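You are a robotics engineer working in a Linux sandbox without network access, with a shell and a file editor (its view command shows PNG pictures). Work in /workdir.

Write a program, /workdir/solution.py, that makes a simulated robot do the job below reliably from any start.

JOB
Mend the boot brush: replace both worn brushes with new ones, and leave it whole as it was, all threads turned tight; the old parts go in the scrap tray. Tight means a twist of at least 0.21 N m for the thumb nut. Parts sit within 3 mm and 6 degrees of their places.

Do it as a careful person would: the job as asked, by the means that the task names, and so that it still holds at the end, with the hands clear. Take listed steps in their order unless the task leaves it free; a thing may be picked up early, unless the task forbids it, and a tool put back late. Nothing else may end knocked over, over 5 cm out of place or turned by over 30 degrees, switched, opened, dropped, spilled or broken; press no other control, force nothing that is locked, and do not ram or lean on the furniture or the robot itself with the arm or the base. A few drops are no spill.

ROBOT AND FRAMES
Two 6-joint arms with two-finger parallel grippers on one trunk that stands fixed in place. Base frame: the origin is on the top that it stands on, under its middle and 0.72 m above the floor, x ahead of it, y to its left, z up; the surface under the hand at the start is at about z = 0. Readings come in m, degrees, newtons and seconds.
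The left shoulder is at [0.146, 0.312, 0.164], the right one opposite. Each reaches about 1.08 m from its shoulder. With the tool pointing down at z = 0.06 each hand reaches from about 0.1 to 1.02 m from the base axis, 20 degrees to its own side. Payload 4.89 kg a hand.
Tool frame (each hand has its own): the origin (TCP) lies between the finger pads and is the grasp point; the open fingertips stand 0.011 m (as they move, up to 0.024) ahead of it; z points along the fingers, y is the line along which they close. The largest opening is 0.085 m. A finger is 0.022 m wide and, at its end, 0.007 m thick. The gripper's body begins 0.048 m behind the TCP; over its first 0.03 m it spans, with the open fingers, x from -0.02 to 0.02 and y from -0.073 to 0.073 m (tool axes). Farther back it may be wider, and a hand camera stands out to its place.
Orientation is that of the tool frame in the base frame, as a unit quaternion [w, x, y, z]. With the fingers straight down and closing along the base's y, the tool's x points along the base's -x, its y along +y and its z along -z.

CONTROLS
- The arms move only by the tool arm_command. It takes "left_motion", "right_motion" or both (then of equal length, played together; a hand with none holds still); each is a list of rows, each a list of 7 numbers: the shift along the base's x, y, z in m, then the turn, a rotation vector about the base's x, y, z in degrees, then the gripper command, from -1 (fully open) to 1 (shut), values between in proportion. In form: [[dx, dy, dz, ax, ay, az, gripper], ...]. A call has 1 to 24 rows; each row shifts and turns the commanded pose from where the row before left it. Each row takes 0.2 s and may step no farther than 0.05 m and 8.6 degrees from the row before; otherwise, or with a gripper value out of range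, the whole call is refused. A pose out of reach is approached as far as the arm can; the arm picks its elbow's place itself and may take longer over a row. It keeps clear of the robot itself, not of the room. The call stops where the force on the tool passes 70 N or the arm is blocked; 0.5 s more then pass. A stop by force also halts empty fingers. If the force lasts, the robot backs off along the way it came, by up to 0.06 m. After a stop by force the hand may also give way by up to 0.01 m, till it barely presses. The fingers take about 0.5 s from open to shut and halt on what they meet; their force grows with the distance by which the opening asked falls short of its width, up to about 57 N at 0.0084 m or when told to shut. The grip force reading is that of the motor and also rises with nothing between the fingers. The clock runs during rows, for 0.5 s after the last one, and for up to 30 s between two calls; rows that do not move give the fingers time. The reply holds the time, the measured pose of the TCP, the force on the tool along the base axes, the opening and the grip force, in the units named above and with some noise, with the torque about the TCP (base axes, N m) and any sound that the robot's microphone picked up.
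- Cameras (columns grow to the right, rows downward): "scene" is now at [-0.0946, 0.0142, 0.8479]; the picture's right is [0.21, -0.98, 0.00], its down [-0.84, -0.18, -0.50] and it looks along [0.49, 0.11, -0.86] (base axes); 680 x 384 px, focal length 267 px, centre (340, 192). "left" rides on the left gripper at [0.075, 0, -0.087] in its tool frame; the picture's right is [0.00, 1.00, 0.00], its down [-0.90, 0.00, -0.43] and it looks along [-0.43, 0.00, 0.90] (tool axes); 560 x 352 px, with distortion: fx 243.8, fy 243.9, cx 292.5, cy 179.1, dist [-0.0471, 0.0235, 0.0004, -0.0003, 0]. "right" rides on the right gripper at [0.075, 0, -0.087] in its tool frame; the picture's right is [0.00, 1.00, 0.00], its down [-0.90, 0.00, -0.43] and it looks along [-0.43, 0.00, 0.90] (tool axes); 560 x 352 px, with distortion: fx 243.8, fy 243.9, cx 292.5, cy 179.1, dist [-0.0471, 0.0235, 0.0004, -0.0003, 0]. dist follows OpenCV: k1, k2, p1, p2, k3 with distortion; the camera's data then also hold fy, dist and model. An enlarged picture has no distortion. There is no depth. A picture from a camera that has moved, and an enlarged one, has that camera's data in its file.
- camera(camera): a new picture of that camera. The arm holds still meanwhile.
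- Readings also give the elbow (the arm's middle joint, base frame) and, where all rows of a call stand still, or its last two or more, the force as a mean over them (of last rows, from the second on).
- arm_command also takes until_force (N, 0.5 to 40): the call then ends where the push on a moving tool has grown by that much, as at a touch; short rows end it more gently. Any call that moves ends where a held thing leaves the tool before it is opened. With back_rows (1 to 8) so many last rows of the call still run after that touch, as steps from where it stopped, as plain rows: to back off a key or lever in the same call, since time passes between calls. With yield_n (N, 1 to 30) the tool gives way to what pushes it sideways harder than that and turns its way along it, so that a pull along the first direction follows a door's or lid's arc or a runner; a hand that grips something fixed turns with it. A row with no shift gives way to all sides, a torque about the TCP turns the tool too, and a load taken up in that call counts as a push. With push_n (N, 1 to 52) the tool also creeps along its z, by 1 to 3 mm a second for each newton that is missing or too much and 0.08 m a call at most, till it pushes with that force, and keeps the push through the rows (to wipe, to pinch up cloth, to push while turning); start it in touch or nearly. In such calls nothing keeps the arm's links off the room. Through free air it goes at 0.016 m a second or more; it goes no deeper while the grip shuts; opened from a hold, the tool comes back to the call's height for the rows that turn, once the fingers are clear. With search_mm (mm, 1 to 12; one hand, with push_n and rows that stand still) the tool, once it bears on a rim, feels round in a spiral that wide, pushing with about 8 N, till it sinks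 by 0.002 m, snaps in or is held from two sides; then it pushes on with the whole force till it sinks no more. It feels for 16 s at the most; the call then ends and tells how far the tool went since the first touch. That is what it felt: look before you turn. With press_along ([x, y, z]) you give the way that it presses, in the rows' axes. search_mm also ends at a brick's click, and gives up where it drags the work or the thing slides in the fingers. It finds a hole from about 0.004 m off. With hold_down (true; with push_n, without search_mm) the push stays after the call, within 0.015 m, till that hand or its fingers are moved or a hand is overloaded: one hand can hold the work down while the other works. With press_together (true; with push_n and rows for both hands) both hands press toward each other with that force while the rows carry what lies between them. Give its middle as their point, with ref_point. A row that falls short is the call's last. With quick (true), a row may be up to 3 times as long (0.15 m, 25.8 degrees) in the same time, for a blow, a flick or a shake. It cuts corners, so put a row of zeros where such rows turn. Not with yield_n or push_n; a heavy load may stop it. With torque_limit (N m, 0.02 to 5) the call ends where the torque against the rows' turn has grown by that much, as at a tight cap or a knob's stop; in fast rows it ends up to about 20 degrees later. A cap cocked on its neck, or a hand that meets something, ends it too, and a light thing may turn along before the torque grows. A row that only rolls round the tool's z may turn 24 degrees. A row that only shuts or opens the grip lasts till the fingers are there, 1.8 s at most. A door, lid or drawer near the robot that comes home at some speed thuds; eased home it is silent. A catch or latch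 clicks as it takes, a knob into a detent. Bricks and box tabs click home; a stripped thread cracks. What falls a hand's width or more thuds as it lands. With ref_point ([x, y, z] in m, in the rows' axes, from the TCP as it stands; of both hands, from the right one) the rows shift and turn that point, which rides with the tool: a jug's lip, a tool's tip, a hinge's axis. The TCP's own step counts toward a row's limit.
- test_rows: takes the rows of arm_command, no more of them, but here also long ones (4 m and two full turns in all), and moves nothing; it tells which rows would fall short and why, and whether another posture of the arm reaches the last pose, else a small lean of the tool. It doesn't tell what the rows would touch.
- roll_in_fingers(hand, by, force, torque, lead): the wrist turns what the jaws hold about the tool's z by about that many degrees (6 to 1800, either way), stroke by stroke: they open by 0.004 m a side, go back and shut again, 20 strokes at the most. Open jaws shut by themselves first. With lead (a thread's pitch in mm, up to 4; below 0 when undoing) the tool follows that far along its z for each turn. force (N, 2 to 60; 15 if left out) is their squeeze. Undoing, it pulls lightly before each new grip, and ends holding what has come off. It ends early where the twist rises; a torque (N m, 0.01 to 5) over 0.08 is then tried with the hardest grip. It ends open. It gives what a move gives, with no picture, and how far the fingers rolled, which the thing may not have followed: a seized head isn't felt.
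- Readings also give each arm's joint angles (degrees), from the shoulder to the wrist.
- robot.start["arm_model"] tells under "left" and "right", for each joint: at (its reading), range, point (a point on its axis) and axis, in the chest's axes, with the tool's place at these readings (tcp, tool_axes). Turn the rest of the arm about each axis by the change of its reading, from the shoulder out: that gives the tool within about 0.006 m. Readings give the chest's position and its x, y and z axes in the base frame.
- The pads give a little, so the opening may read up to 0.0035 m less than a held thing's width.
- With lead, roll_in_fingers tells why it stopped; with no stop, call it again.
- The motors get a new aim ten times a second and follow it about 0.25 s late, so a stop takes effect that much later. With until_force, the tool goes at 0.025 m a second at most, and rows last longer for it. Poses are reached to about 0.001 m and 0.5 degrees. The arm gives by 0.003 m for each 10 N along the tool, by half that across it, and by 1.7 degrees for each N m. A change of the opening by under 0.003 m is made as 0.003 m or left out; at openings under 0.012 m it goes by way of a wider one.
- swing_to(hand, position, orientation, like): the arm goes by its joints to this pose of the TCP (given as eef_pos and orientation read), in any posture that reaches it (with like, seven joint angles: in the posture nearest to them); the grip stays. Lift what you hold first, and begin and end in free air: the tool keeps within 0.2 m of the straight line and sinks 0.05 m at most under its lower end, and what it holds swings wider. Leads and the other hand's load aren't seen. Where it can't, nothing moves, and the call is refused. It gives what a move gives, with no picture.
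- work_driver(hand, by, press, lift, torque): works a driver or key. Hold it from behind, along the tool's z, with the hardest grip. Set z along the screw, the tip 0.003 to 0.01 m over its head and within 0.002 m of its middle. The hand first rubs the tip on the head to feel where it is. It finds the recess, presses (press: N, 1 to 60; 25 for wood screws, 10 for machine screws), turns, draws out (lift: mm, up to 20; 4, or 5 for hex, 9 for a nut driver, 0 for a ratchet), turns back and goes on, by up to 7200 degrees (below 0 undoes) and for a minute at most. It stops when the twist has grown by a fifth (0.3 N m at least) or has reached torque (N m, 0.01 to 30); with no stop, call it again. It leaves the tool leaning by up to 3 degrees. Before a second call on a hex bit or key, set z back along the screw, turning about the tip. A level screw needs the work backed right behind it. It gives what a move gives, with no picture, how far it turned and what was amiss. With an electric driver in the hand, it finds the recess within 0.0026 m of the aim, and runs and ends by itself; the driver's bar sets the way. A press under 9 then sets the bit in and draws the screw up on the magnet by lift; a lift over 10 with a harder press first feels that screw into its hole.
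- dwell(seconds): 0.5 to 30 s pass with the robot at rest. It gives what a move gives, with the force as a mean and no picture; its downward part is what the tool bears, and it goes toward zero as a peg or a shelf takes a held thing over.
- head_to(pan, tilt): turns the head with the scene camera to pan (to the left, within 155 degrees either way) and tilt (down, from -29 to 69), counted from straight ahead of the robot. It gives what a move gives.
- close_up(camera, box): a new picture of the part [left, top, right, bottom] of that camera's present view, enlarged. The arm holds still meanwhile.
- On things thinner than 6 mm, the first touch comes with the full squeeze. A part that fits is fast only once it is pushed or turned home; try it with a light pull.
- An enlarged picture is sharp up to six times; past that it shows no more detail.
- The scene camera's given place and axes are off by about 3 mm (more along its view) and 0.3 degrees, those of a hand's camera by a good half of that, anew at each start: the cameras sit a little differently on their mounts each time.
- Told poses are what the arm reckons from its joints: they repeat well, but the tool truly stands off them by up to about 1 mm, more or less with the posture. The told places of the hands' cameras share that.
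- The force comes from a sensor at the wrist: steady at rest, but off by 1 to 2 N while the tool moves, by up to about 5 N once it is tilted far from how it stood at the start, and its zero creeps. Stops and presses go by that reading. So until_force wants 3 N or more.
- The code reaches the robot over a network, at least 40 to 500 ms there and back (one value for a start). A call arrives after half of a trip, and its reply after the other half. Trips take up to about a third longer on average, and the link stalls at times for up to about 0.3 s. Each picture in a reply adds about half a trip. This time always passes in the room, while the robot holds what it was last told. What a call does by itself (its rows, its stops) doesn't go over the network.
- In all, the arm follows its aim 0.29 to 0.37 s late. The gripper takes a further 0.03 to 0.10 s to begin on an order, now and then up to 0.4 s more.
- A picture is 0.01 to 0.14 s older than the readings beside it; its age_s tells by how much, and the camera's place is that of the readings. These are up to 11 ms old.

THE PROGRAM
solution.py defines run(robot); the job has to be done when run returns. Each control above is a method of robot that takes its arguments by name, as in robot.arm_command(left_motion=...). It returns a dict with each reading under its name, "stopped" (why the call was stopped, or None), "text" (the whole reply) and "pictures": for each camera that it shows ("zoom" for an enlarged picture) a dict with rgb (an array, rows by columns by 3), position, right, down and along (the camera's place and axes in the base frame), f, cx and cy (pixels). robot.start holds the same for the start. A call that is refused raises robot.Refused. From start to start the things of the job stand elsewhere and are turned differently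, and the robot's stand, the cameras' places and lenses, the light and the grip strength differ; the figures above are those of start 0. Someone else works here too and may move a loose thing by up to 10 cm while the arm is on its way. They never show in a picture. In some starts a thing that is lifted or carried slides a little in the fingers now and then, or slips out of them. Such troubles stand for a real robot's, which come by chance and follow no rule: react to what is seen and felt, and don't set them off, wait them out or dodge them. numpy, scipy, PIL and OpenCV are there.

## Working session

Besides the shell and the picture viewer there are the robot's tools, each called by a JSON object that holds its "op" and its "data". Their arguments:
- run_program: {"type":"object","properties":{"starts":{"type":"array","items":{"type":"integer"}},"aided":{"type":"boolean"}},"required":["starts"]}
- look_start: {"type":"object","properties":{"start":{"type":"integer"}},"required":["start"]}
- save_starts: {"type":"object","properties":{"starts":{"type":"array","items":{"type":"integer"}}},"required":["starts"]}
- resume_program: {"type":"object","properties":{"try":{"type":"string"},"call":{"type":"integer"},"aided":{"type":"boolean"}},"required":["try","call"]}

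Start 0 reads:
time_s: 0.0
left_eef_pos: [0.4498, 0.561, 0.3256]
left_orientation: [0.001, 0.0, 1.0, 0.0]
left_force: [-0.1, 0.0, 0.4]
left_moment: [0.0, -0.02, 0.0]
left_opening: 0.0851
left_grip_force: 0.1
left_joint angles: [-38.8, -13.6, 0.0, 105.0, 91.4, 90.0, -38.8]
left_elbow: [-0.013, 0.352, 0.5771]
right_eef_pos: [0.5614, 0.015, 0.3122]
right_orientation: [0.001, 0.0, 1.0, 0.001]
right_force: [-0.2, 0.0, 0.0]
right_moment: [0.01, -0.02, -0.01]
right_opening: 0.0851
right_grip_force: 0.1
right_joint angles: [29.3, 21.8, 0.0, 68.9, 90.8, 90.0, 29.3]
right_elbow: [0.1941, -0.3371, 0.559]
chest position: [0.0001, -0.0, 0.164]
chest axes: [[1.0, 0.0, 0.0], [0.0, 1.0, 0.0], [0.0, 0.0, 1.0]]
head pan, tilt: [12.3, 59.7]
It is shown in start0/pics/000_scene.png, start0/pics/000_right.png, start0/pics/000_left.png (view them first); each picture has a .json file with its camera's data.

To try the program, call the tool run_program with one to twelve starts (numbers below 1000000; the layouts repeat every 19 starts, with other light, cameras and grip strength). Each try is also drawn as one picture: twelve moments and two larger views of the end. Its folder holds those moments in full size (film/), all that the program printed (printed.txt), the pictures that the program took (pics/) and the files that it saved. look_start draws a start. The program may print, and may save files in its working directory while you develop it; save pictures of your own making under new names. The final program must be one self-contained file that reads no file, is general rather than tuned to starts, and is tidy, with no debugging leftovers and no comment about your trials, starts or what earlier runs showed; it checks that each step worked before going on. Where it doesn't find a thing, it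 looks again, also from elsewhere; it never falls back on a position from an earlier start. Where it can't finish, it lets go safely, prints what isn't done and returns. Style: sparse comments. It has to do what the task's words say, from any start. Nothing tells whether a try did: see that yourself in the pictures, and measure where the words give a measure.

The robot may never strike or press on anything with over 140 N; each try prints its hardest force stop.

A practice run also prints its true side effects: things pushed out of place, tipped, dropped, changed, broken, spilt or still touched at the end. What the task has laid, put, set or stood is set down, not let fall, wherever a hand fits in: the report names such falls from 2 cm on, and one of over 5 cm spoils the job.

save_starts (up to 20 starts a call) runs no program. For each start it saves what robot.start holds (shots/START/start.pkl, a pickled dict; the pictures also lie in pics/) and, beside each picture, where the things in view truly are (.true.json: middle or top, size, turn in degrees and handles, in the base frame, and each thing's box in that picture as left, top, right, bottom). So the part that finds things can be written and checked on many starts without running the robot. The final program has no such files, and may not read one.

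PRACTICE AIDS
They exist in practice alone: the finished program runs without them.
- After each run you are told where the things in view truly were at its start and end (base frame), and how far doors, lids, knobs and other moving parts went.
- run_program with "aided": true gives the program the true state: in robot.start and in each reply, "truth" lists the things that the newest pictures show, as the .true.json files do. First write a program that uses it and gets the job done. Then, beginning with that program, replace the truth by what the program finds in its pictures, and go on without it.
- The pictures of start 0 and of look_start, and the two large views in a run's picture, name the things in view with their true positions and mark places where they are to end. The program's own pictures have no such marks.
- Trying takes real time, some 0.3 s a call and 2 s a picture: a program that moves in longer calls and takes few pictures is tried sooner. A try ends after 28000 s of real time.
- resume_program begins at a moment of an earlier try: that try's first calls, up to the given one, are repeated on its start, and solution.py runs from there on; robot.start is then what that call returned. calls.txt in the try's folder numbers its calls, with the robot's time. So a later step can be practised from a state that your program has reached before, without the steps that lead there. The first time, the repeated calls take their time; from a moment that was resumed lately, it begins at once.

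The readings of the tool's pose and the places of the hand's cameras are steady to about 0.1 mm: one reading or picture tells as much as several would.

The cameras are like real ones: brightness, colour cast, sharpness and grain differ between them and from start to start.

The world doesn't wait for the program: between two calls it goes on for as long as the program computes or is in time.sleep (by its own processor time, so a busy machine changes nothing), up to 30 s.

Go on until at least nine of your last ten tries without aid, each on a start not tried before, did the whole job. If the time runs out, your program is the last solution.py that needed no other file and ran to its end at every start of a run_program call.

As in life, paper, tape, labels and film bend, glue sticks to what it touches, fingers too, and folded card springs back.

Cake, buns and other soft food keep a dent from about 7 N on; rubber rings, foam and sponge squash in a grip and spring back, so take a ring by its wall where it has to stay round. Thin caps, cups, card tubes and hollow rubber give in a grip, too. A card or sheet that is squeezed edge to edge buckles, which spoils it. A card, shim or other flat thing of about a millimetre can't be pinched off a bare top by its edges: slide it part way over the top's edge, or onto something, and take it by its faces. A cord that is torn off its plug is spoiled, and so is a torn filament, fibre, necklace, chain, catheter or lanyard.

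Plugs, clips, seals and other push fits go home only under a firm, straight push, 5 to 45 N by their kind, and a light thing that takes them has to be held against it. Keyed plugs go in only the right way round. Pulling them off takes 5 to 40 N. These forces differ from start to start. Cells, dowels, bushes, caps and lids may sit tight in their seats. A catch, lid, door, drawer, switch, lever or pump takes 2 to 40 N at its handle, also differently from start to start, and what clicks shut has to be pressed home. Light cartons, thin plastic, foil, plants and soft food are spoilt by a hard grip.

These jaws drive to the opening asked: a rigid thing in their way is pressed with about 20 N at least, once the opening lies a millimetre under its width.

```bash
cd /workdir; ls -laR . | head -50; cat start0/pics/*.json; nproc; free -g
```

```text
.:
total 16
drwxr-xr-x  4 agent agent 4096 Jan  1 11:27 .
drwxr-xr-x 22 root  root  4096 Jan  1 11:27 ..
drwxr-xr-x  2 agent agent 4096 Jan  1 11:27 pics
drwxr-xr-x  3 agent agent 4096 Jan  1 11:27 start0

./pics:
total 8
drwxr-xr-x 2 agent agent 4096 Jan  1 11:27 .
drwxr-xr-x 4 agent agent 4096 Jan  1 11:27 ..

./start0:
total 12
drwxr-xr-x 3 agent agent 4096 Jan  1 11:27 .
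drwxr-xr-x 4 agent agent 4096 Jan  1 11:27 ..
drwxr-xr-x 2 agent agent 4096 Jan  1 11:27 pics

./start0/pics:
total 1024
drwxr-xr-x 2 agent agent   4096 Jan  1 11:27 .
drwxr-xr-x 3 agent agent   4096 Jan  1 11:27 ..
-rw-r--r-- 1 agent agent    274 Jan  1  1970 000_left.json
-rw-r--r-- 1 agent agent 296736 Jan  1  1970 000_left.png
-rw-r--r-- 1 agent agent    271 Jan  1  1970 000_right.json
-rw-r--r-- 1 agent agent 286666 Jan  1  1970 000_right.png
-rw-r--r-- 1 agent agent    199 Jan  1  1970 000_scene.json
-rw-r--r-- 1 agent agent 441574 Jan  1  1970 000_scene.png
{"position": [0.3739, 0.5618, 0.4127], "right": [0.0012, 1.0, 0.0009], "down": [0.9016, -0.0015, 0.4325], "along": [0.4325, 0.0003, -0.9016], "f": 243.8, "cx": 292.5, "cy": 179.1, "fy": 243.9, "dist": [-0.0471, 0.0235, 0.0004, -0.0003, 0], "model": "radial", "age_s": 0.017}{"position": [0.4853, 0.0147, 0.399], "right": [0.002, 1.0, 0.002], "down": [0.9013, -0.0026, 0.4332], "along": [0.4332, 0.0009, -0.9013], "f": 243.8, "cx": 292.5, "cy": 179.1, "fy": 243.9, "dist": [-0.0471, 0.0235, 0.0004, -0.0003, 0], "model": "radial", "age_s": 0.016}{"position": [-0.0946, 0.0142, 0.8479], "right": [0.2126, -0.9771, 0.0], "down": [-0.8438, -0.1836, -0.5042], "along": [0.4927, 0.1072, -0.8636], "f": 267.3, "cx": 340.0, "cy": 192.0, "age_s": 0.028}2
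               total        used        free      shared  buff/cache   available
Mem:               3           0           3           0           0           3
Swap:              0           0           0
```

View /workdir/start0/pics/000_scene.png

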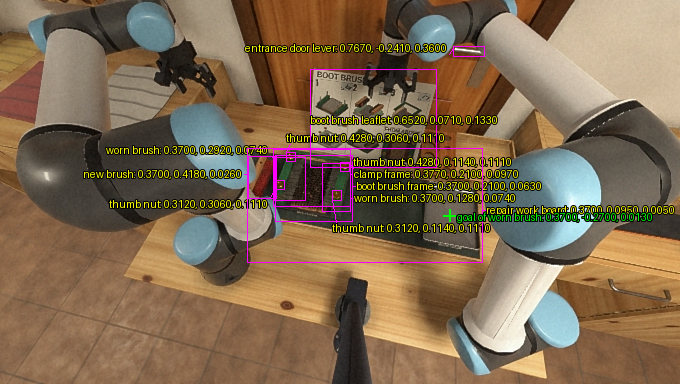

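View /workdir/start0/pics/000_right.png

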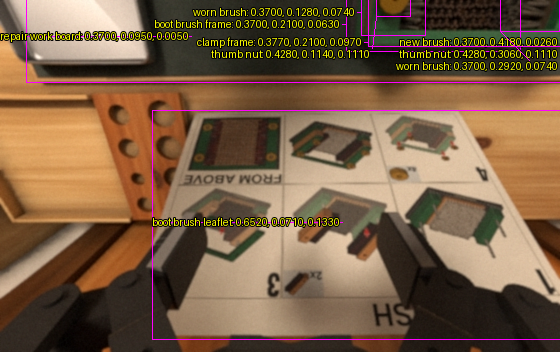

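View /workdir/start0/pics/000_left.png

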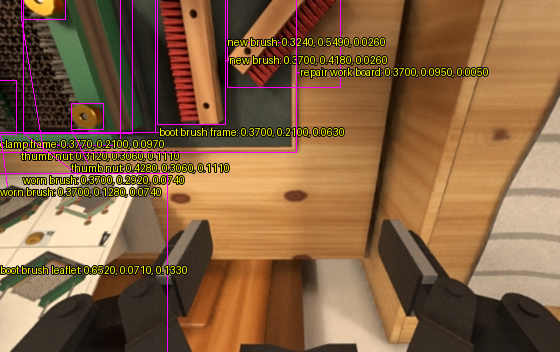

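{"op": "save_starts", "data": {"starts": [0,1,2,3,4,5,6,7,8,9,10,11,12,13,14,15,16,17,18]}}

```text
shots/0: start.pkl, pics/000_scene.true.json, pics/000_right.true.json, pics/000_left.true.json
shots/1: start.pkl, pics/000_scene.true.json, pics/000_right.true.json, pics/000_left.true.json
shots/2: start.pkl, pics/000_scene.true.json, pics/000_right.true.json, pics/000_left.true.json
shots/3: start.pkl, pics/000_scene.true.json, pics/000_right.true.json, pics/000_left.true.json
shots/4: start.pkl, pics/000_scene.true.json, pics/000_right.true.json, pics/000_left.true.json
shots/5: start.pkl, pics/000_scene.true.json, pics/000_right.true.json, pics/000_left.true.json
shots/6: start.pkl, pics/000_scene.true.json, pics/000_right.true.json, pics/000_left.true.json
shots/7: start.pkl, pics/000_scene.true.json, pics/000_right.true.json, pics/000_left.true.json
shots/8: start.pkl, pics/000_scene.true.json, pics/000_right.true.json, pics/000_left.true.json
shots/9: start.pkl, pics/000_scene.true.json, pics/000_right.true.json, pics/000_left.true.json
shots/10: start.pkl, pics/000_scene.true.json, pics/000_right.true.json, pics/000_left.true.json
shots/11: start.pkl, pics/000_scene.true.json, pics/000_right.true.json, pics/000_left.true.json
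shots/12: start.pkl, pics/000_scene.true.json, pics/000_right.true.json, pics/000_left.true.json
shots/13: start.pkl, pics/000_scene.true.json, pics/000_right.true.json, pics/000_left.true.json
shots/14: start.pkl, pics/000_scene.true.json, pics/000_right.true.json, pics/000_left.true.json
shots/15: start.pkl, pics/000_scene.true.json, pics/000_right.true.json, pics/000_left.true.json
shots/16: start.pkl, pics/000_scene.true.json, pics/000_right.true.json, pics/000_left.true.json
shots/17: start.pkl, pics/000_scene.true.json, pics/000_right.true.json, pics/000_left.true.json
shots/18: start.pkl, pics/000_scene.true.json, pics/000_right.true.json, pics/000_left.true.json
```

{"op": "look_start", "data": {"start": 1}}

```text
time_s: 0.0
left_eef_pos: [0.396, 0.4431, 0.3686]
left_orientation: [0.0, 0.001, 1.0, 0.001]
left_force: [-0.2, 0.1, -0.2]
left_moment: [-0.02, -0.03, 0.0]
left_opening: 0.0853
left_grip_force: 0.1
left_joint angles: [-27.4, -24.8, 0.0, 105.9, 81.1, 90.1, -27.4]
left_elbow: [-0.0948, 0.3321, 0.5501]
right_eef_pos: [0.3857, 0.0425, 0.3592]
right_orientation: [0.001, -0.001, 1.0, 0.0]
right_force: [-0.1, -0.2, -0.2]
right_moment: [0.03, -0.01, 0.0]
right_opening: 0.0853
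right_grip_force: 0.1
right_joint angles: [41.2, 7.8, 0.0, 79.9, 87.7, 90.0, 41.1]
right_elbow: [0.099, -0.3772, 0.5849]
chest position: [-0.0001, 0.0001, 0.1641]
chest axes: [[1.0, 0.0, 0.0], [0.0, 1.0, 0.0], [0.0, 0.0, 1.0]]
head pan, tilt: [15.0, 61.1]
pictures: runs/002_start1/pics/000_scene.png, runs/002_start1/pics/000_right.png, runs/002_start1/pics/000_left.png
```

```bash
cd /workdir; cat shots/0/pics/000_scene.true.json; echo; python3 -c "
import pickle
s=pickle.load(open('shots/0/start.pkl','rb'))
for k,v in s.items():
    if k!='pictures': print(k,':',v)
for k,v in s['pictures'].items(): print(k,{a:(b if a!='rgb' else b.shape) for a,b in v.items()})
"; python3 --version; python3 -c "import cv2,scipy,numpy;print(cv2.__version__,scipy.__version__,numpy.__version__)"; pip list 2>/dev/null
```

```text
{"time_s": 0.0, "things": [{"name": "boot brush frame", "centre": [0.37, 0.21, 0.063], "size": [0.236, 0.2, 0.107], "yaw": -90.0, "tilt": 0, "foot_top_z": [0.009, 0.116], "box": [275, 155, 352, 221]}, {"name": "new brush", "centre": [0.324, 0.549, 0.026], "size": [0.056, 0.17, 0.034], "yaw": 46.0, "tilt": 0, "foot_top_z": [0.009, 0.043]}, {"name": "new brush", "centre": [0.37, 0.418, 0.026], "size": [0.056, 0.17, 0.034], "yaw": -90.0, "tilt": 0, "foot_top_z": [0.009, 0.043], "box": [248, 156, 276, 198]}, {"name": "clamp frame", "centre": [0.377, 0.21, 0.097], "size": [0.22, 0.184, 0.012], "yaw": -90.0, "tilt": 0, "foot_top_z": [0.091, 0.103], "box": [273, 149, 350, 206]}, {"name": "thumb nut", "centre": [0.312, 0.306, 0.111], "size": [0.03, 0.029, 0.016], "yaw": -90.0, "tilt": 0, "foot_top_z": [0.103, 0.119], "box": [274, 180, 284, 189]}, {"name": "thumb nut", "centre": [0.428, 0.306, 0.111], "size": [0.03, 0.029, 0.016], "yaw": -90.0, "tilt": 0, "foot_top_z": [0.103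, 0.119], "box": [286, 152, 295, 161]}, {"name": "thumb nut", "centre": [0.312, 0.114, 0.111], "size": [0.03, 0.029, 0.016], "yaw": -90.0, "tilt": 0, "foot_top_z": [0.103, 0.119], "box": [332, 190, 341, 200]}, {"name": "thumb nut", "centre": [0.428, 0.114, 0.111], "size": [0.03, 0.029, 0.016], "yaw": -90.0, "tilt": 0, "foot_top_z": [0.103, 0.119], "box": [340, 162, 349, 171]}, {"name": "worn brush", "centre": [0.37, 0.292, 0.074], "size": [0.056, 0.17, 0.034], "yaw": -90.0, "tilt": 0, "foot_top_z": [0.057, 0.091], "box": [274, 157, 305, 200]}, {"name": "worn brush", "centre": [0.37, 0.128, 0.074], "size": [0.056, 0.17, 0.034], "yaw": 90.0, "tilt": 0, "foot_top_z": [0.057, 0.091], "box": [322, 163, 350, 211]}, {"name": "scrub scrap", "top": [0.37, -0.27, 0.013], "size": [0.174, 0.224], "yaw": -90.0}, {"name": "boot brush leaflet", "centre": [0.652, 0.071, 0.133], "size": [0.42, 0.193, 0.265], "yaw": -90.0, "tilt": 0, "foot_top_z": [0.0, 0.265], "box": [310, 69, 436, 167]}, {"name": "entrance door lever", "centre": [0.767, -0.241, 0.36], "handles": [[0.759, -0.212, 0.36]], "moves": "turns", "axis": [-1.0, 0.0, 0.0], "pivot": [0.809, -0.282, 0.36], "now": -0.0, "shut_open": [0.0, 35.0], "box": [453, 46, 484, 56]}, {"name": "repair work board", "centre": [0.37, 0.095, 0.005], "size": [0.94, 0.28, 0.009], "yaw": -90.0, "tilt": 0, "foot_top_z": [0.0, 0.009], "box": [247, 148, 482, 262]}]}
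stopped : None
text : time_s: 0.0
left_eef_pos: [0.4498, 0.561, 0.3256]
left_orientation: [0.001, 0.0, 1.0, 0.0]
left_force: [-0.1, 0.0, 0.4]
left_moment: [0.0, -0.02, 0.0]
left_opening: 0.0851
left_grip_force: 0.1
left_joint angles: [-38.8, -13.6, 0.0, 105.0, 91.4, 90.0, -38.8]
left_elbow: [-0.013, 0.352, 0.5771]
right_eef_pos: [0.5614, 0.015, 0.3122]
right_orientation: [0.001, 0.0, 1.0, 0.001]
right_force: [-0.2, 0.0, 0.0]
right_moment: [0.01, -0.02, -0.01]
right_opening: 0.0851
right_grip_force: 0.1
right_joint angles: [29.3, 21.8, 0.0, 68.9, 90.8, 90.0, 29.3]
right_elbow: [0.1941, -0.3371, 0.559]
chest position: [0.0001, -0.0, 0.164]
chest axes: [[1.0, 0.0, 0.0], [0.0, 1.0, 0.0], [0.0, 0.0, 1.0]]
head pan, tilt: [12.3, 59.7]
time_s : 0.0
left_eef_pos : [0.4498, 0.561, 0.3256]
left_orientation : [0.001, 0.0, 1.0, 0.0]
left_force : [-0.1, 0.0, 0.4]
left_moment : [0.0, -0.02, 0.0]
left_opening : 0.0851
left_grip_force : 0.1
left_joint angles : [-38.8, -13.6, 0.0, 105.0, 91.4, 90.0, -38.8]
left_elbow : [-0.013, 0.352, 0.5771]
right_eef_pos : [0.5614, 0.015, 0.3122]
right_orientation : [0.001, 0.0, 1.0, 0.001]
right_force : [-0.2, 0.0, 0.0]
right_moment : [0.01, -0.02, -0.01]
right_opening : 0.0851
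right_grip_force : 0.1
right_joint angles : [29.3, 21.8, 0.0, 68.9, 90.8, 90.0, 29.3]
right_elbow : [0.1941, -0.3371, 0.559]
chest position : [0.0001, -0.0, 0.164]
chest axes : [[1.0, 0.0, 0.0], [0.0, 1.0, 0.0], [0.0, 0.0, 1.0]]
head pan, tilt : [12.3, 59.7]
arm_model : {'left': {'at': [-38.77, -13.58, 0.01, 104.97, 91.44, 89.98, -38.77], 'range': [[-170.0, 170.0], [-95.0, 112.0], [0.0, 0.0], [2.0, 164.0], [-66.0, 273.0], [-170.0, 170.0], [-175.0, 175.0]], 'point': [[0.06, 0.42, 0.0], [0.1464, 0.3124, 0.0], [0.1464, 0.3124, 0.0], [-0.0134, 0.3521, 0.4132], [0.2922, 0.5975, 0.4036], [0.3717, 0.4984, 0.4036], [0.4497, 0.5611, 0.3037]], 'axis': [[0.0, 0.0, -1.0], [-0.6262, 0.7797, 0.0], [0.0, 0.0, 0.0], [-0.6262, 0.7797, 0.0], [0.6262, -0.7797, 0.0], [0.7797, 0.6262, 0.0009], [-0.0009, -0.0002, 1.0]], 'slides': [False, False, False, False, False, False, False], 'tcp': [0.4499, 0.5611, 0.1617], 'tool_axes': [[-1.0, -0.0001, -0.0009], [-0.0001, 1.0, 0.0002], [0.0009, 0.0002, -1.0]]}, 'right': {'at': [29.29, 21.77, 0.0, 68.89, 90.76, 89.98, 29.32], 'range': [[-170.0, 170.0], [-95.0, 112.0], [0.0, 0.0], [2.0, 164.0], [-66.0, 273.0], [-170.0, 170.0], [-175.0, 175.0]], 'point': [[0.06, -0.42, 0.0], [-0.0075, -0.2996, 0.0], [-0.0075, -0.2996, 0.0], [0.1941, -0.3368, 0.3947], [0.5359, -0.145, 0.3902], [0.4738, -0.0343, 0.3902], [0.5612, 0.0148, 0.2904]], 'axis': [[0.0, 0.0, 1.0], [-0.4892, 0.8722, 0.0], [0.0, 0.0, 0.0], [-0.4892, 0.8722, 0.0], [0.4892, -0.8722, 0.0], [-0.8722, -0.4892, -0.0018], [0.0014, 0.0012, -1.0]], 'slides': [False, False, False, False, False, False, False], 'tcp': [0.5614, 0.0149, 0.1484], 'tool_axes': [[-1.0, 0.0005, -0.0014], [0.0005, 1.0, 0.0012], [0.0014, 0.0012, -1.0]]}}
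scene {'position': array([-0.0946,  0.0142,  0.8479]), 'right': array([ 0.2126, -0.9771,  0.    ]), 'down': array([-0.8438, -0.1836, -0.5042]), 'along': array([ 0.4927,  0.1072, -0.8636]), 'f': 267.3, 'cx': 340.0, 'cy': 192.0, 'age_s': 0.028, 'rgb': (384, 680, 3)}
right {'position': array([0.4853, 0.0147, 0.399 ]), 'right': array([0.002, 1.   , 0.002]), 'down': array([ 0.9013, -0.0026,  0.4332]), 'along': array([ 4.332e-01,  9.000e-04, -9.013e-01]), 'f': 243.8, 'cx': 292.5, 'cy': 179.1, 'fy': 243.9, 'dist': array([-0.0471,  0.0235,  0.0004, -0.0003,  0.    ]), 'model': 'radial', 'age_s': 0.016, 'rgb': (352, 560, 3)}
left {'position': array([0.3739, 0.5618, 0.4127]), 'right': array([1.2e-03, 1.0e+00, 9.0e-04]), 'down': array([ 0.9016, -0.0015,  0.4325]), 'along': array([ 4.325e-01,  3.000e-04, -9.016e-01]), 'f': 243.8, 'cx': 292.5, 'cy': 179.1, 'fy': 243.9, 'dist': array([-0.0471,  0.0235,  0.0004, -0.0003,  0.    ]), 'model': 'radial', 'age_s': 0.017, 'rgb': (352, 560, 3)}
Python 3.13.15
4.12.0 1.16.1 2.3.5
```

View /workdir/runs/002_start1/pics/000_scene.png

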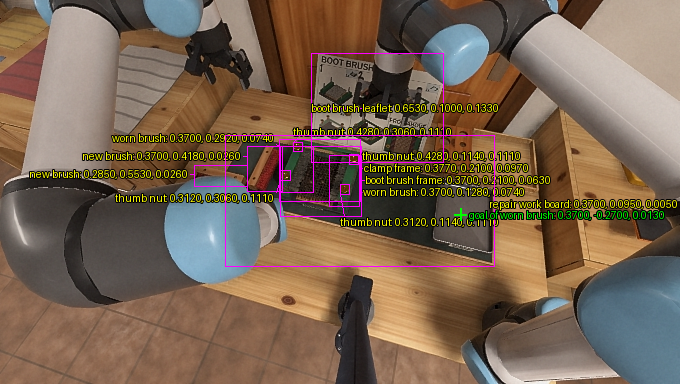

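```bash
cd /workdir; cat > /tmp/t.py <<'E'
import json,pickle
for s in range(19):
    st=pickle.load(open(f'shots/{s}/start.pkl','rb'))
    print('==',s,st['left_eef_pos'],st['right_eef_pos'],st['head pan, tilt'],st['pictures']['scene']['position'],st['pictures']['scene']['f'],st['pictures']['left']['f'],st['pictures']['right']['f'], st['chest position'], st['arm_model']['left']['point'][0])
    seen=set()
    for c in ['scene','left','right']:
        for t in json.load(open(f'shots/{s}/pics/000_{c}.true.json'))['things']:
            k=(t['name'],tuple(t.get('centre',t.get('top'))))
            if k in seen: continue
            seen.add(k)
            if t['name'] in('thumb nut',) : 
                print('   ',t['name'],k[1],t.get('yaw'),end='');continue
            print('\n   ',t['name'],k[1],t.get('size'),t.get('yaw'),t.get('tilt'),end='')
    print()
E
python3 /tmp/t.py
```

```text
== 0 [0.4498, 0.561, 0.3256] [0.5614, 0.015, 0.3122] [12.3, 59.7] [-0.0946  0.0142  0.8479] 267.3 243.8 243.8 [0.0001, -0.0, 0.164] [0.06, 0.42, 0.0]

    boot brush frame (0.37, 0.21, 0.063) [0.236, 0.2, 0.107] -90.0 0
    new brush (0.324, 0.549, 0.026) [0.056, 0.17, 0.034] 46.0 0
    new brush (0.37, 0.418, 0.026) [0.056, 0.17, 0.034] -90.0 0
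    clamp frame (0.377, 0.21, 0.097) [0.22, 0.184, 0.012] -90.0 0    thumb nut (0.312, 0.306, 0.111) -90.0    thumb nut (0.428, 0.306, 0.111) -90.0    thumb nut (0.312, 0.114, 0.111) -90.0    thumb nut (0.428, 0.114, 0.111) -90.0
    worn brush (0.37, 0.292, 0.074) [0.056, 0.17, 0.034] -90.0 0
    worn brush (0.37, 0.128, 0.074) [0.056, 0.17, 0.034] 90.0 0
    scrub scrap (0.37, -0.27, 0.013) [0.174, 0.224] -90.0 None
    boot brush leaflet (0.652, 0.071, 0.133) [0.42, 0.193, 0.265] -90.0 0
    entrance door lever (0.767, -0.241, 0.36) None None None
    repair work board (0.37, 0.095, 0.005) [0.94, 0.28, 0.009] -90.0 0
== 1 [0.396, 0.4431, 0.3686] [0.3857, 0.0425, 0.3592] [15.0, 61.1] [-0.0969  0.0169  0.8463] 276.9 243.8 243.8 [-0.0001, 0.0001, 0.1641] [0.06, 0.42, 0.0]

    boot brush frame (0.37, 0.21, 0.063) [0.236, 0.2, 0.107] -90.0 0
    new brush (0.285, 0.553, 0.026) [0.056, 0.17, 0.034] -180.0 0
    new brush (0.37, 0.418, 0.026) [0.056, 0.17, 0.034] -90.0 0
    clamp frame (0.377, 0.21, 0.097) [0.22, 0.184, 0.012] -90.0 0    thumb nut (0.312, 0.306, 0.111) -90.0    thumb nut (0.428, 0.306, 0.111) -90.0    thumb nut (0.312, 0.114, 0.111) -90.0    thumb nut (0.428, 0.114, 0.111) -90.0
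    worn brush (0.37, 0.292, 0.074) [0.056, 0.17, 0.034] -90.0 0
    worn brush (0.37, 0.128, 0.074) [0.056, 0.17, 0.034] 90.0 0
    scrub scrap (0.37, -0.27, 0.013) [0.174, 0.224] -90.0 None
    repair work board (0.37, 0.095, 0.005) [0.94, 0.28, 0.009] -90.0 0
    boot brush leaflet (0.653, 0.1, 0.133) [0.42, 0.193, 0.265] -90.0 0
== 2 [0.4216, 0.5174, 0.3715] [0.3867, 0.0359, 0.3535] [11.6, 60.7] [-0.0955  0.0133  0.8468] 234.1 243.8 243.8 [-0.0002, 0.0001, 0.1639] [0.06, 0.42, 0.0]

    boot brush frame (0.37, 0.21, 0.063) [0.236, 0.2, 0.107] -90.0 0
    new brush (0.294, 0.546, 0.026) [0.056, 0.17, 0.034] -95.0 0
    new brush (0.448, 0.559, 0.026) [0.056, 0.17, 0.034] -167.0 0
    clamp frame (0.377, 0.21, 0.097) [0.22, 0.184, 0.012] -90.0 0    thumb nut (0.312, 0.306, 0.111) -90.0    thumb nut (0.428, 0.306, 0.111) -90.0    thumb nut (0.312, 0.114, 0.111) -90.0    thumb nut (0.428, 0.114, 0.111) -90.0
    worn brush (0.37, 0.292, 0.074) [0.056, 0.17, 0.034] -90.0 0
    worn brush (0.37, 0.128, 0.074) [0.056, 0.17, 0.034] 90.0 0
    scrub scrap (0.37, -0.27, 0.013) [0.174, 0.224] -90.0 None
    repair work board (0.37, 0.095, 0.005) [0.94, 0.28, 0.009] -90.0 0
    boot brush leaflet (0.65, 0.095, 0.133) [0.42, 0.193, 0.265] -90.0 0
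== 3 [0.4698, 0.5778, 0.2775] [0.4735, 0.038, 0.2739] [10.6, 58.0] [-0.0923  0.0127  0.8499] 299.1 243.8 243.8 [-0.0001, -0.0, 0.164] [0.06, 0.42, 0.0]

    boot brush frame (0.37, 0.21, 0.063) [0.236, 0.2, 0.107] -90.0 0
    new brush (0.364, 0.591, 0.024) [0.056, 0.17, 0.034] 36.0 6
    new brush (0.49, 0.431, 0.026) [0.056, 0.17, 0.034] 73.0 0
    clamp frame (0.377, 0.21, 0.097) [0.22, 0.184, 0.012] -90.0 0    thumb nut (0.312, 0.306, 0.111) -90.0    thumb nut (0.428, 0.306, 0.111) -90.0    thumb nut (0.312, 0.114, 0.111) -90.0    thumb nut (0.428, 0.114, 0.111) -90.0
    worn brush (0.37, 0.292, 0.074) [0.056, 0.17, 0.034] -90.0 0
    worn brush (0.37, 0.128, 0.074) [0.056, 0.17, 0.034] 90.0 0
    scrub scrap (0.37, -0.27, 0.013) [0.174, 0.224] -90.0 None
    boot brush leaflet (0.65, 0.095, 0.133) [0.42, 0.193, 0.265] -90.0 0
    repair work board (0.37, 0.095, 0.005) [0.94, 0.28, 0.009] -90.0 0
    scrap tray (0.37, -0.27, 0.022) [0.18, 0.23, 0.025] -90.0 0
    guest towel (0.518, 0.99, 0.143) None None None
== 4 [0.4988, 0.5522, 0.2997] [0.3856, 0.0475, 0.3644] [14.3, 60.5] [-0.096   0.0163  0.8469] 297.1 243.8 243.8 [-0.0, -0.0001, 0.1643] [0.06, 0.42, 0.0]

    boot brush frame (0.37, 0.21, 0.063) [0.236, 0.2, 0.107] -90.0 0
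    new brush (0.331, 0.57, 0.026) [0.056, 0.17, 0.034] -174.0 6
    new brush (0.37, 0.418, 0.026) [0.056, 0.17, 0.034] -90.0 0
    clamp frame (0.377, 0.21, 0.097) [0.22, 0.184, 0.012] -90.0 0    thumb nut (0.312, 0.306, 0.111) -90.0    thumb nut (0.428, 0.306, 0.111) -90.0    thumb nut (0.312, 0.114, 0.111) -90.0    thumb nut (0.428, 0.114, 0.111) -90.0
    worn brush (0.37, 0.292, 0.074) [0.056, 0.17, 0.034] -90.0 0
    worn brush (0.37, 0.128, 0.074) [0.056, 0.17, 0.034] 90.0 0
    scrub scrap (0.37, -0.27, 0.013) [0.174, 0.224] -90.0 None
    repair work board (0.37, 0.095, 0.005) [0.94, 0.28, 0.009] -90.0 0
    boot brush leaflet (0.65, 0.095, 0.133) [0.42, 0.193, 0.265] -90.0 0
== 5 [0.4632, 0.46, 0.3175] [0.4754, 0.0032, 0.3309] [15.4, 60.8] [-0.0967  0.0174  0.8466] 297.1 243.8 243.8 [0.0, -0.0001, 0.1639] [0.06, 0.42, 0.0]

    boot brush frame (0.37, 0.21, 0.063) [0.236, 0.2, 0.107] -90.0 0
    new brush (0.298, 0.528, 0.026) [0.056, 0.17, 0.034] -85.0 0
    new brush (0.37, 0.418, 0.026) [0.056, 0.17, 0.034] -90.0 0
    clamp frame (0.377, 0.21, 0.097) [0.22, 0.184, 0.012] -90.0 0    thumb nut (0.312, 0.306, 0.111) -90.0    thumb nut (0.428, 0.306, 0.111) -90.0    thumb nut (0.312, 0.114, 0.111) -90.0    thumb nut (0.428, 0.114, 0.111) -90.0
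    worn brush (0.37, 0.292, 0.074) [0.056, 0.17, 0.034] -90.0 0
    worn brush (0.37, 0.128, 0.074) [0.056, 0.17, 0.034] 90.0 0
    scrub scrap (0.37, -0.27, 0.013) [0.174, 0.224] -90.0 None
    boot brush leaflet (0.653, 0.106, 0.133) [0.42, 0.193, 0.265] -91.0 0
    repair work board (0.37, 0.095, 0.005) [0.94, 0.28, 0.009] -90.0 0
    scrap tray (0.37, -0.27, 0.022) [0.18, 0.23, 0.025] -90.0 0
== 6 [0.4832, 0.4649, 0.2993] [0.5608, 0.0151, 0.3035] [20.4, 68.8] [-0.1076  0.0195  0.8381] 246.1 243.8 243.8 [0.0002, -0.0003, 0.1641] [0.06, 0.42, 0.0]

    boot brush frame (0.37, 0.21, 0.063) [0.236, 0.2, 0.107] -90.0 0
    new brush (0.393, 0.584, 0.024) [0.056, 0.17, 0.034] 131.0 7
    new brush (0.459, 0.423, 0.026) [0.056, 0.17, 0.034] 101.0 0
    clamp frame (0.377, 0.21, 0.097) [0.22, 0.184, 0.012] -90.0 0    thumb nut (0.312, 0.306, 0.111) -90.0    thumb nut (0.428, 0.306, 0.111) -90.0    thumb nut (0.312, 0.114, 0.111) -90.0    thumb nut (0.428, 0.114, 0.111) -90.0
    worn brush (0.37, 0.292, 0.074) [0.056, 0.17, 0.034] -90.0 0
    worn brush (0.37, 0.128, 0.074) [0.056, 0.17, 0.034] 90.0 0
    scrub scrap (0.37, -0.27, 0.013) [0.174, 0.224] -90.0 None
    boot brush leaflet (0.65, 0.095, 0.133) [0.42, 0.193, 0.265] -90.0 0
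    entrance door lever (0.767, -0.241, 0.36) None None None
    repair work board (0.37, 0.095, 0.005) [0.94, 0.28, 0.009] -90.0 0
    scrap tray (0.37, -0.27, 0.022) [0.18, 0.23, 0.025] -90.0 0
== 7 [0.4352, 0.426, 0.3037] [0.5607, -0.0076, 0.3168] [12.5, 59.5] [-0.0943  0.0146  0.8482] 261.3 243.8 243.8 [-0.0001, 0.0001, 0.164] [0.06, 0.42, 0.0]

    boot brush frame (0.37, 0.21, 0.063) [0.236, 0.2, 0.107] -90.0 0
    new brush (0.328, 0.584, 0.022) [0.056, 0.17, 0.034] 107.0 12
    new brush (0.484, 0.473, 0.026) [0.056, 0.17, 0.034] 167.0 0
    clamp frame (0.377, 0.21, 0.097) [0.22, 0.184, 0.012] -90.0 0    thumb nut (0.312, 0.306, 0.111) -90.0    thumb nut (0.428, 0.306, 0.111) -90.0    thumb nut (0.312, 0.114, 0.111) -90.0    thumb nut (0.428, 0.114, 0.111) -90.0
    worn brush (0.37, 0.292, 0.074) [0.056, 0.17, 0.034] -90.0 0
    worn brush (0.37, 0.128, 0.074) [0.056, 0.17, 0.034] 90.0 0
    scrub scrap (0.37, -0.27, 0.013) [0.174, 0.224] -90.0 None
    boot brush leaflet (0.65, 0.095, 0.133) [0.42, 0.193, 0.265] -90.0 0
    entrance door lever (0.767, -0.241, 0.36) None None None
    repair work board (0.37, 0.095, 0.005) [0.94, 0.28, 0.009] -90.0 0
    scrap tray (0.37, -0.27, 0.022) [0.18, 0.23, 0.025] -90.0 0
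    welcome tray (0.64, -0.335, 0.014) [0.228, 0.356, 0.028] 0.0 0
== 8 [0.5087, 0.5923, 0.2825] [0.4741, -0.0141, 0.3483] [10.5, 60.1] [-0.0945  0.0121  0.8475] 270.8 243.8 243.8 [0.0001, 0.0, 0.1641] [0.06, 0.42, 0.0]

    boot brush frame (0.37, 0.21, 0.063) [0.236, 0.2, 0.107] -90.0 0
    new brush (0.411, 0.581, 0.025) [0.056, 0.17, 0.034] -45.0 5
    new brush (0.37, 0.418, 0.026) [0.056, 0.17, 0.034] -90.0 0
    clamp frame (0.377, 0.21, 0.097) [0.22, 0.184, 0.012] -90.0 0    thumb nut (0.312, 0.306, 0.111) -90.0    thumb nut (0.428, 0.306, 0.111) -90.0    thumb nut (0.312, 0.114, 0.111) -90.0    thumb nut (0.428, 0.114, 0.111) -90.0
    worn brush (0.37, 0.292, 0.074) [0.056, 0.17, 0.034] -90.0 0
    worn brush (0.37, 0.128, 0.074) [0.056, 0.17, 0.034] 90.0 0
    scrub scrap (0.37, -0.27, 0.013) [0.174, 0.224] -90.0 None
    boot brush leaflet (0.655, 0.082, 0.133) [0.42, 0.193, 0.265] -90.0 0
    entrance door lever (0.767, -0.241, 0.36) None None None
    repair work board (0.37, 0.095, 0.005) [0.94, 0.28, 0.009] -90.0 0
    guest towel (0.518, 0.99, 0.143) None None None
    scrap tray (0.37, -0.27, 0.022) [0.18, 0.23, 0.025] -90.0 0
== 9 [0.4043, 0.4877, 0.3617] [0.3857, 0.0448, 0.3391] [12.1, 59.0] [-0.0937  0.0143  0.8488] 309.8 243.8 243.8 [0.0, -0.0001, 0.164] [0.06, 0.42, 0.0]

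    boot brush frame (0.37, 0.21, 0.063) [0.236, 0.2, 0.107] -90.0 0
    new brush (0.413, 0.57, 0.026) [0.056, 0.17, 0.034] 113.0 0
    new brush (0.42, 0.398, 0.026) [0.056, 0.17, 0.034] -73.0 0
    clamp frame (0.377, 0.21, 0.097) [0.22, 0.184, 0.012] -90.0 0    thumb nut (0.312, 0.306, 0.111) -90.0    thumb nut (0.428, 0.306, 0.111) -90.0    thumb nut (0.312, 0.114, 0.111) -90.0    thumb nut (0.428, 0.114, 0.111) -90.0
    worn brush (0.37, 0.292, 0.074) [0.056, 0.17, 0.034] -90.0 0
    worn brush (0.37, 0.128, 0.074) [0.056, 0.17, 0.034] 90.0 0
    scrub scrap (0.37, -0.27, 0.013) [0.174, 0.224] -90.0 None
    repair work board (0.37, 0.095, 0.005) [0.94, 0.28, 0.009] -90.0 0
    boot brush leaflet (0.65, 0.095, 0.133) [0.42, 0.193, 0.265] -90.0 0
== 10 [0.5352, 0.5164, 0.2815] [0.5611, -0.0173, 0.3291] [1.6, 55.8] [-0.0888  0.002   0.8526] 288.6 243.8 243.8 [-0.0, 0.0, 0.164] [0.06, 0.42, 0.0]

    boot brush frame (0.37, 0.21, 0.063) [0.236, 0.2, 0.107] -90.0 0
    new brush (0.401, 0.505, 0.026) [0.056, 0.17, 0.034] -96.0 0
    new brush (0.37, 0.418, 0.026) [0.056, 0.17, 0.034] -90.0 0
    clamp frame (0.377, 0.21, 0.097) [0.22, 0.184, 0.012] -90.0 0    thumb nut (0.312, 0.306, 0.111) -90.0    thumb nut (0.428, 0.306, 0.111) -90.0    thumb nut (0.312, 0.114, 0.111) -90.0    thumb nut (0.428, 0.114, 0.111) -90.0
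    worn brush (0.37, 0.292, 0.074) [0.056, 0.17, 0.034] -90.0 0
    worn brush (0.37, 0.128, 0.074) [0.056, 0.17, 0.034] 90.0 0
    scrub scrap (0.37, -0.27, 0.013) [0.174, 0.224] -90.0 None
    boot brush leaflet (0.65, 0.095, 0.133) [0.42, 0.193, 0.265] -90.0 0
    entrance door lever (0.767, -0.241, 0.36) None None None
    repair work board (0.37, 0.095, 0.005) [0.94, 0.28, 0.009] -90.0 0
    scrap tray (0.37, -0.27, 0.022) [0.18, 0.23, 0.025] -90.0 0
    welcome tray (0.64, -0.335, 0.014) [0.228, 0.356, 0.028] 0.0 0
== 11 [0.5415, 0.5807, 0.3497] [0.3854, 0.0428, 0.3807] [21.6, 63.0] [-0.1013  0.0233  0.8442] 239.3 243.8 243.8 [-0.0, 0.0, 0.164] [0.06, 0.42, 0.0]

    boot brush frame (0.37, 0.21, 0.063) [0.236, 0.2, 0.107] -90.0 0
    new brush (0.299, 0.577, 0.025) [0.056, 0.17, 0.034] 161.0 6
    new brush (0.405, 0.413, 0.026) [0.056, 0.17, 0.034] -73.0 0
    clamp frame (0.377, 0.21, 0.097) [0.22, 0.184, 0.012] -90.0 0    thumb nut (0.312, 0.306, 0.111) -90.0    thumb nut (0.428, 0.306, 0.111) -90.0    thumb nut (0.312, 0.114, 0.111) -90.0    thumb nut (0.428, 0.114, 0.111) -90.0
    worn brush (0.37, 0.292, 0.074) [0.056, 0.17, 0.034] -90.0 0
    worn brush (0.37, 0.128, 0.074) [0.056, 0.17, 0.034] 90.0 0
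    scrub scrap (0.37, -0.27, 0.013) [0.174, 0.224] -90.0 None
    repair work board (0.37, 0.095, 0.005) [0.94, 0.28, 0.009] -90.0 0
    boot brush leaflet (0.656, 0.11, 0.133) [0.42, 0.193, 0.265] -90.0 0
== 12 [0.5716, 0.561, 0.3428] [0.4742, -0.0025, 0.3429] [14.5, 60.9] [-0.0965  0.0164  0.8465] 260.8 243.8 243.8 [-0.0, 0.0, 0.164] [0.06, 0.42, 0.0]

    boot brush frame (0.37, 0.21, 0.063) [0.236, 0.2, 0.107] -90.0 0
    new brush (0.363, 0.415, 0.026) [0.056, 0.17, 0.034] 116.0 0
    clamp frame (0.377, 0.21, 0.097) [0.22, 0.184, 0.012] -90.0 0    thumb nut (0.312, 0.306, 0.111) -90.0    thumb nut (0.428, 0.306, 0.111) -90.0    thumb nut (0.312, 0.114, 0.111) -90.0    thumb nut (0.428, 0.114, 0.111) -90.0
    worn brush (0.37, 0.292, 0.074) [0.056, 0.17, 0.034] -90.0 0
    worn brush (0.37, 0.128, 0.074) [0.056, 0.17, 0.034] 90.0 0
    scrub scrap (0.37, -0.27, 0.013) [0.174, 0.224] -90.0 None
    boot brush leaflet (0.656, 0.118, 0.133) [0.42, 0.193, 0.265] -90.0 0
    repair work board (0.37, 0.095, 0.005) [0.94, 0.28, 0.009] -90.0 0
    entrance door lever (0.767, -0.241, 0.36) None None None
    scrap tray (0.37, -0.27, 0.022) [0.18, 0.23, 0.025] -90.0 0
== 13 [0.4587, 0.531, 0.3721] [0.4723, 0.0479, 0.2739] [5.7, 59.9] [-0.0936  0.0067  0.8476] 238.9 243.8 243.8 [0.0001, 0.0002, 0.1641] [0.06, 0.42, 0.0]

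    boot brush frame (0.37, 0.21, 0.063) [0.236, 0.2, 0.107] -90.0 0
    new brush (0.407, 0.574, 0.025) [0.056, 0.17, 0.034] 150.0 6
    new brush (0.399, 0.408, 0.026) [0.056, 0.17, 0.034] -85.0 0
    clamp frame (0.377, 0.21, 0.097) [0.22, 0.184, 0.012] -90.0 0    thumb nut (0.312, 0.306, 0.111) -90.0    thumb nut (0.428, 0.306, 0.111) -90.0    thumb nut (0.312, 0.114, 0.111) -90.0    thumb nut (0.428, 0.114, 0.111) -90.0
    worn brush (0.37, 0.292, 0.074) [0.056, 0.17, 0.034] -90.0 0
    worn brush (0.37, 0.128, 0.074) [0.056, 0.17, 0.034] 90.0 0
    scrub scrap (0.37, -0.27, 0.013) [0.174, 0.224] -90.0 None
    boot brush leaflet (0.65, 0.095, 0.133) [0.42, 0.193, 0.265] -90.0 0
    repair work board (0.37, 0.095, 0.005) [0.94, 0.28, 0.009] -90.0 0
    entrance door lever (0.767, -0.241, 0.36) None None None
    scrap tray (0.37, -0.27, 0.022) [0.18, 0.23, 0.025] -90.0 0
    hall light switch (0.837, 0.73, 0.43) None None None
== 14 [0.4935, 0.6143, 0.2972] [0.3868, 0.0401, 0.3283] [14.9, 60.2] [-0.0958  0.0171  0.8474] 228.9 243.8 243.8 [0.0, -0.0, 0.1638] [0.06, 0.42, 0.0]

    boot brush frame (0.37, 0.21, 0.063) [0.236, 0.2, 0.107] -90.0 0
    new brush (0.367, 0.539, 0.026) [0.056, 0.17, 0.034] -76.0 0
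    new brush (0.451, 0.408, 0.026) [0.056, 0.17, 0.034] 97.0 0
    clamp frame (0.377, 0.21, 0.097) [0.22, 0.184, 0.012] -90.0 0    thumb nut (0.312, 0.306, 0.111) -90.0    thumb nut (0.428, 0.306, 0.111) -90.0    thumb nut (0.312, 0.114, 0.111) -90.0    thumb nut (0.428, 0.114, 0.111) -90.0
    worn brush (0.37, 0.292, 0.074) [0.056, 0.17, 0.034] -90.0 0
    worn brush (0.37, 0.128, 0.074) [0.056, 0.17, 0.034] 90.0 0
    scrub scrap (0.37, -0.27, 0.013) [0.174, 0.224] -90.0 None
    repair work board (0.37, 0.095, 0.005) [0.94, 0.28, 0.009] -90.0 0
    boot brush leaflet (0.65, 0.095, 0.133) [0.42, 0.193, 0.265] -90.0 0
    hall light switch (0.837, 0.73, 0.43) None None None
    guest towel (0.518, 0.99, 0.143) None None None
    scrap tray (0.37, -0.27, 0.022) [0.18, 0.23, 0.025] -90.0 0
== 15 [0.5031, 0.5091, 0.3472] [0.3843, 0.0582, 0.3358] [5.2, 59.7] [-0.0933  0.0061  0.8479] 234.4 243.8 243.8 [-0.0001, -0.0, 0.1639] [0.06, 0.42, 0.0]

    boot brush frame (0.37, 0.21, 0.063) [0.236, 0.2, 0.107] -90.0 0
    new brush (0.384, 0.596, 0.02) [0.056, 0.17, 0.034] 82.0 12
    new brush (0.479, 0.437, 0.026) [0.056, 0.17, 0.034] -97.0 0
    clamp frame (0.377, 0.21, 0.097) [0.22, 0.184, 0.012] -90.0 0    thumb nut (0.312, 0.306, 0.111) -90.0    thumb nut (0.428, 0.306, 0.111) -90.0    thumb nut (0.312, 0.114, 0.111) -90.0    thumb nut (0.428, 0.114, 0.111) -90.0
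    worn brush (0.37, 0.292, 0.074) [0.056, 0.17, 0.034] -90.0 0
    worn brush (0.37, 0.128, 0.074) [0.056, 0.17, 0.034] 90.0 0
    scrub scrap (0.37, -0.27, 0.013) [0.174, 0.224] -90.0 None
    repair work board (0.37, 0.095, 0.005) [0.94, 0.28, 0.009] -90.0 0
    boot brush leaflet (0.65, 0.095, 0.133) [0.42, 0.193, 0.265] -90.0 0
    hall light switch (0.837, 0.73, 0.43) None None None
== 16 [0.407, 0.5373, 0.3074] [0.5608, -0.0111, 0.3159] [15.7, 59.5] [-0.0952  0.0183  0.8482] 285.2 243.8 243.8 [-0.0001, 0.0, 0.1641] [0.06, 0.42, 0.0]

    boot brush frame (0.37, 0.21, 0.063) [0.236, 0.2, 0.107] -90.0 0
    new brush (0.327, 0.577, 0.025) [0.056, 0.17, 0.034] -130.0 6
    new brush (0.481, 0.413, 0.026) [0.056, 0.17, 0.034] -70.0 0
    clamp frame (0.377, 0.21, 0.097) [0.22, 0.184, 0.012] -90.0 0    thumb nut (0.312, 0.306, 0.111) -90.0    thumb nut (0.428, 0.306, 0.111) -90.0    thumb nut (0.312, 0.114, 0.111) -90.0    thumb nut (0.428, 0.114, 0.111) -90.0
    worn brush (0.37, 0.292, 0.074) [0.056, 0.17, 0.034] -90.0 0
    worn brush (0.37, 0.128, 0.074) [0.056, 0.17, 0.034] 90.0 0
    scrub scrap (0.37, -0.27, 0.013) [0.174, 0.224] -90.0 None
    boot brush leaflet (0.65, 0.095, 0.133) [0.42, 0.193, 0.265] -90.0 0
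    entrance door lever (0.767, -0.241, 0.36) None None None
    repair work board (0.37, 0.095, 0.005) [0.94, 0.28, 0.009] -90.0 0
    scrap tray (0.37, -0.27, 0.022) [0.18, 0.23, 0.025] -90.0 0
    welcome tray (0.64, -0.335, 0.014) [0.228, 0.356, 0.028] 0.0 0
== 17 [0.4749, 0.4641, 0.3153] [0.4752, -0.0035, 0.2991] [14.5, 60.7] [-0.0963  0.0165  0.8467] 289.9 243.8 243.8 [0.0, -0.0, 0.1639] [0.06, 0.42, 0.0]

    boot brush frame (0.37, 0.21, 0.063) [0.236, 0.2, 0.107] -90.0 0
    new brush (0.326, 0.539, 0.026) [0.056, 0.17, 0.034] 79.0 0
    new brush (0.396, 0.403, 0.026) [0.056, 0.17, 0.034] -65.0 0
    clamp frame (0.377, 0.21, 0.097) [0.22, 0.184, 0.012] -90.0 0    thumb nut (0.312, 0.306, 0.111) -90.0    thumb nut (0.428, 0.306, 0.111) -90.0    thumb nut (0.312, 0.114, 0.111) -90.0    thumb nut (0.428, 0.114, 0.111) -90.0
    worn brush (0.37, 0.292, 0.074) [0.056, 0.17, 0.034] -90.0 0
    worn brush (0.37, 0.128, 0.074) [0.056, 0.17, 0.034] 90.0 0
    scrub scrap (0.37, -0.27, 0.013) [0.174, 0.224] -90.0 None
    boot brush leaflet (0.65, 0.095, 0.133) [0.42, 0.193, 0.265] -90.0 0
    repair work board (0.37, 0.095, 0.005) [0.94, 0.28, 0.009] -90.0 0
    scrap tray (0.37, -0.27, 0.022) [0.18, 0.23, 0.025] -90.0 0
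== 18 [0.4659, 0.6066, 0.3751] [0.4745, -0.0097, 0.2778] [17.7, 60.6] [-0.0972  0.02    0.8469] 295.9 243.8 243.8 [-0.0001, -0.0001, 0.1641] [0.06, 0.42, 0.0]

    boot brush frame (0.37, 0.21, 0.063) [0.236, 0.2, 0.107] -90.0 0
    new brush (0.32, 0.553, 0.026) [0.056, 0.17, 0.034] -50.0 0
    new brush (0.37, 0.418, 0.026) [0.056, 0.17, 0.034] -90.0 0
    clamp frame (0.377, 0.21, 0.097) [0.22, 0.184, 0.012] -90.0 0    thumb nut (0.312, 0.306, 0.111) -90.0    thumb nut (0.428, 0.306, 0.111) -90.0    thumb nut (0.312, 0.114, 0.111) -90.0    thumb nut (0.428, 0.114, 0.111) -90.0
    worn brush (0.37, 0.292, 0.074) [0.056, 0.17, 0.034] -90.0 0
    worn brush (0.37, 0.128, 0.074) [0.056, 0.17, 0.034] 90.0 0
    scrub scrap (0.37, -0.27, 0.013) [0.174, 0.224] -90.0 None
    boot brush leaflet (0.65, 0.095, 0.133) [0.42, 0.193, 0.265] -90.0 0
    repair work board (0.37, 0.095, 0.005) [0.94, 0.28, 0.009] -90.0 0
    scrap tray (0.37, -0.27, 0.022) [0.18, 0.23, 0.025] -90.0 0
    welcome tray (0.64, -0.335, 0.014) [0.228, 0.356, 0.028] 0.0 0
```

```bash
mkdir -p /workdir/dev; cd /workdir; cat > dev/base.py <<'E'
import numpy as np, cv2, pickle
from scipy.spatial.transform import Rotation as Rot

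def q2R(q): return Rot.from_quat([q[1],q[2],q[3],q[0]]).as_matrix()
def R2q(R):
    x,y,z,w=Rot.from_matrix(R).as_quat(); return [w,x,y,z]
DOWN=np.diag([-1.,1,-1])
def Rz(d): return Rot.from_euler('z',d,degrees=True).as_matrix()
def Ry(d): return Rot.from_euler('y',d,degrees=True).as_matrix()
def Rx(d): return Rot.from_euler('x',d,degrees=True).as_matrix()
class Bot:
    def __init__(s,robot):
        s.r=robot; s.last=dict(robot.start); s.g={'left':-1,'right':-1}; s.n=0
    def up(s,o):
        s.last.update(o); return o
    def pose(s,h): return np.array(s.last[h+'_eef_pos']),q2R(s.last[h+'_orientation'])
    def move(s,h,p,R=None,g=None,step=0.045,**kw):
        p0,R0=s.pose(h)
        if R is None: R=R0
        if g is not None: s.g[h]=g
        d=np.array(p)-p0; rv=Rot.from_matrix(R@R0.T).as_rotvec(degrees=True)
        n=int(max(1,np.ceil(np.linalg.norm(d)/step),np.ceil(np.linalg.norm(rv)/8)))
        rows=[list(d/n)+list(rv/n)+[s.g[h]]]*n
        for i in range(0,n,24):
            o=s.up(s.r.arm_command(**{h+'_motion':rows[i:i+24]},**kw))
            if o['stopped']: print('STOP',o['stopped']); break
        return o
    def shot(s,cam,name,box=None):
        o=s.r.camera(camera=cam) if box is None else s.r.close_up(camera=cam,box=box)
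        s.up(o)
        p=o['pictures'][cam if box is None else 'zoom']
        cv2.imwrite(name+'.png',p['rgb'][:,:,::-1]); pickle.dump((p,o.get('truth')),open(name+'.pkl','wb'))
        return p
E
cat dev/base.py > solution.py; cat >> solution.py <<'E'
def run(robot):
    b=Bot(robot)
    o=b.move('right',[0.45,-0.35,0.35],DOWN)
    print(o['text']); print(o.keys(), o['pictures'].keys())
    b.shot('scene','s0')
    p=b.shot('scene','leaf',[300,60,450,170]); print({k:(v if k!='rgb' else v.shape) for k,v in p.items()})
    b.shot('scene','brush',[240,135,370,230])
    b.move('left',[0.40,0.21,0.26],DOWN)
    b.shot('left','l0')
    b.move('left',[0.38,0.21,0.26],Ry(25)@DOWN)
    b.shot('left','l1')
    p=b.shot('left','l1z',[140,40,440,320]); print({k:(v if k!='rgb' else v.shape) for k,v in p.items()})
    b.move('left',[0.40,0.50,0.30],Ry(25)@DOWN)
    b.shot('left','l2')
    b.move('right',[0.42,0.06,0.30],Ry(-25)@DOWN)
    b.shot('right','r0')
    b.shot('right','r0z',[100,20,480,300])
    b.move('right',[0.37,0.0,0.22],Rz(90)@Ry(-20)@DOWN)
    b.shot('right','r1')
    b.shot('right','r1z',[140,20,440,260])
E
```

```text
(no output)
```

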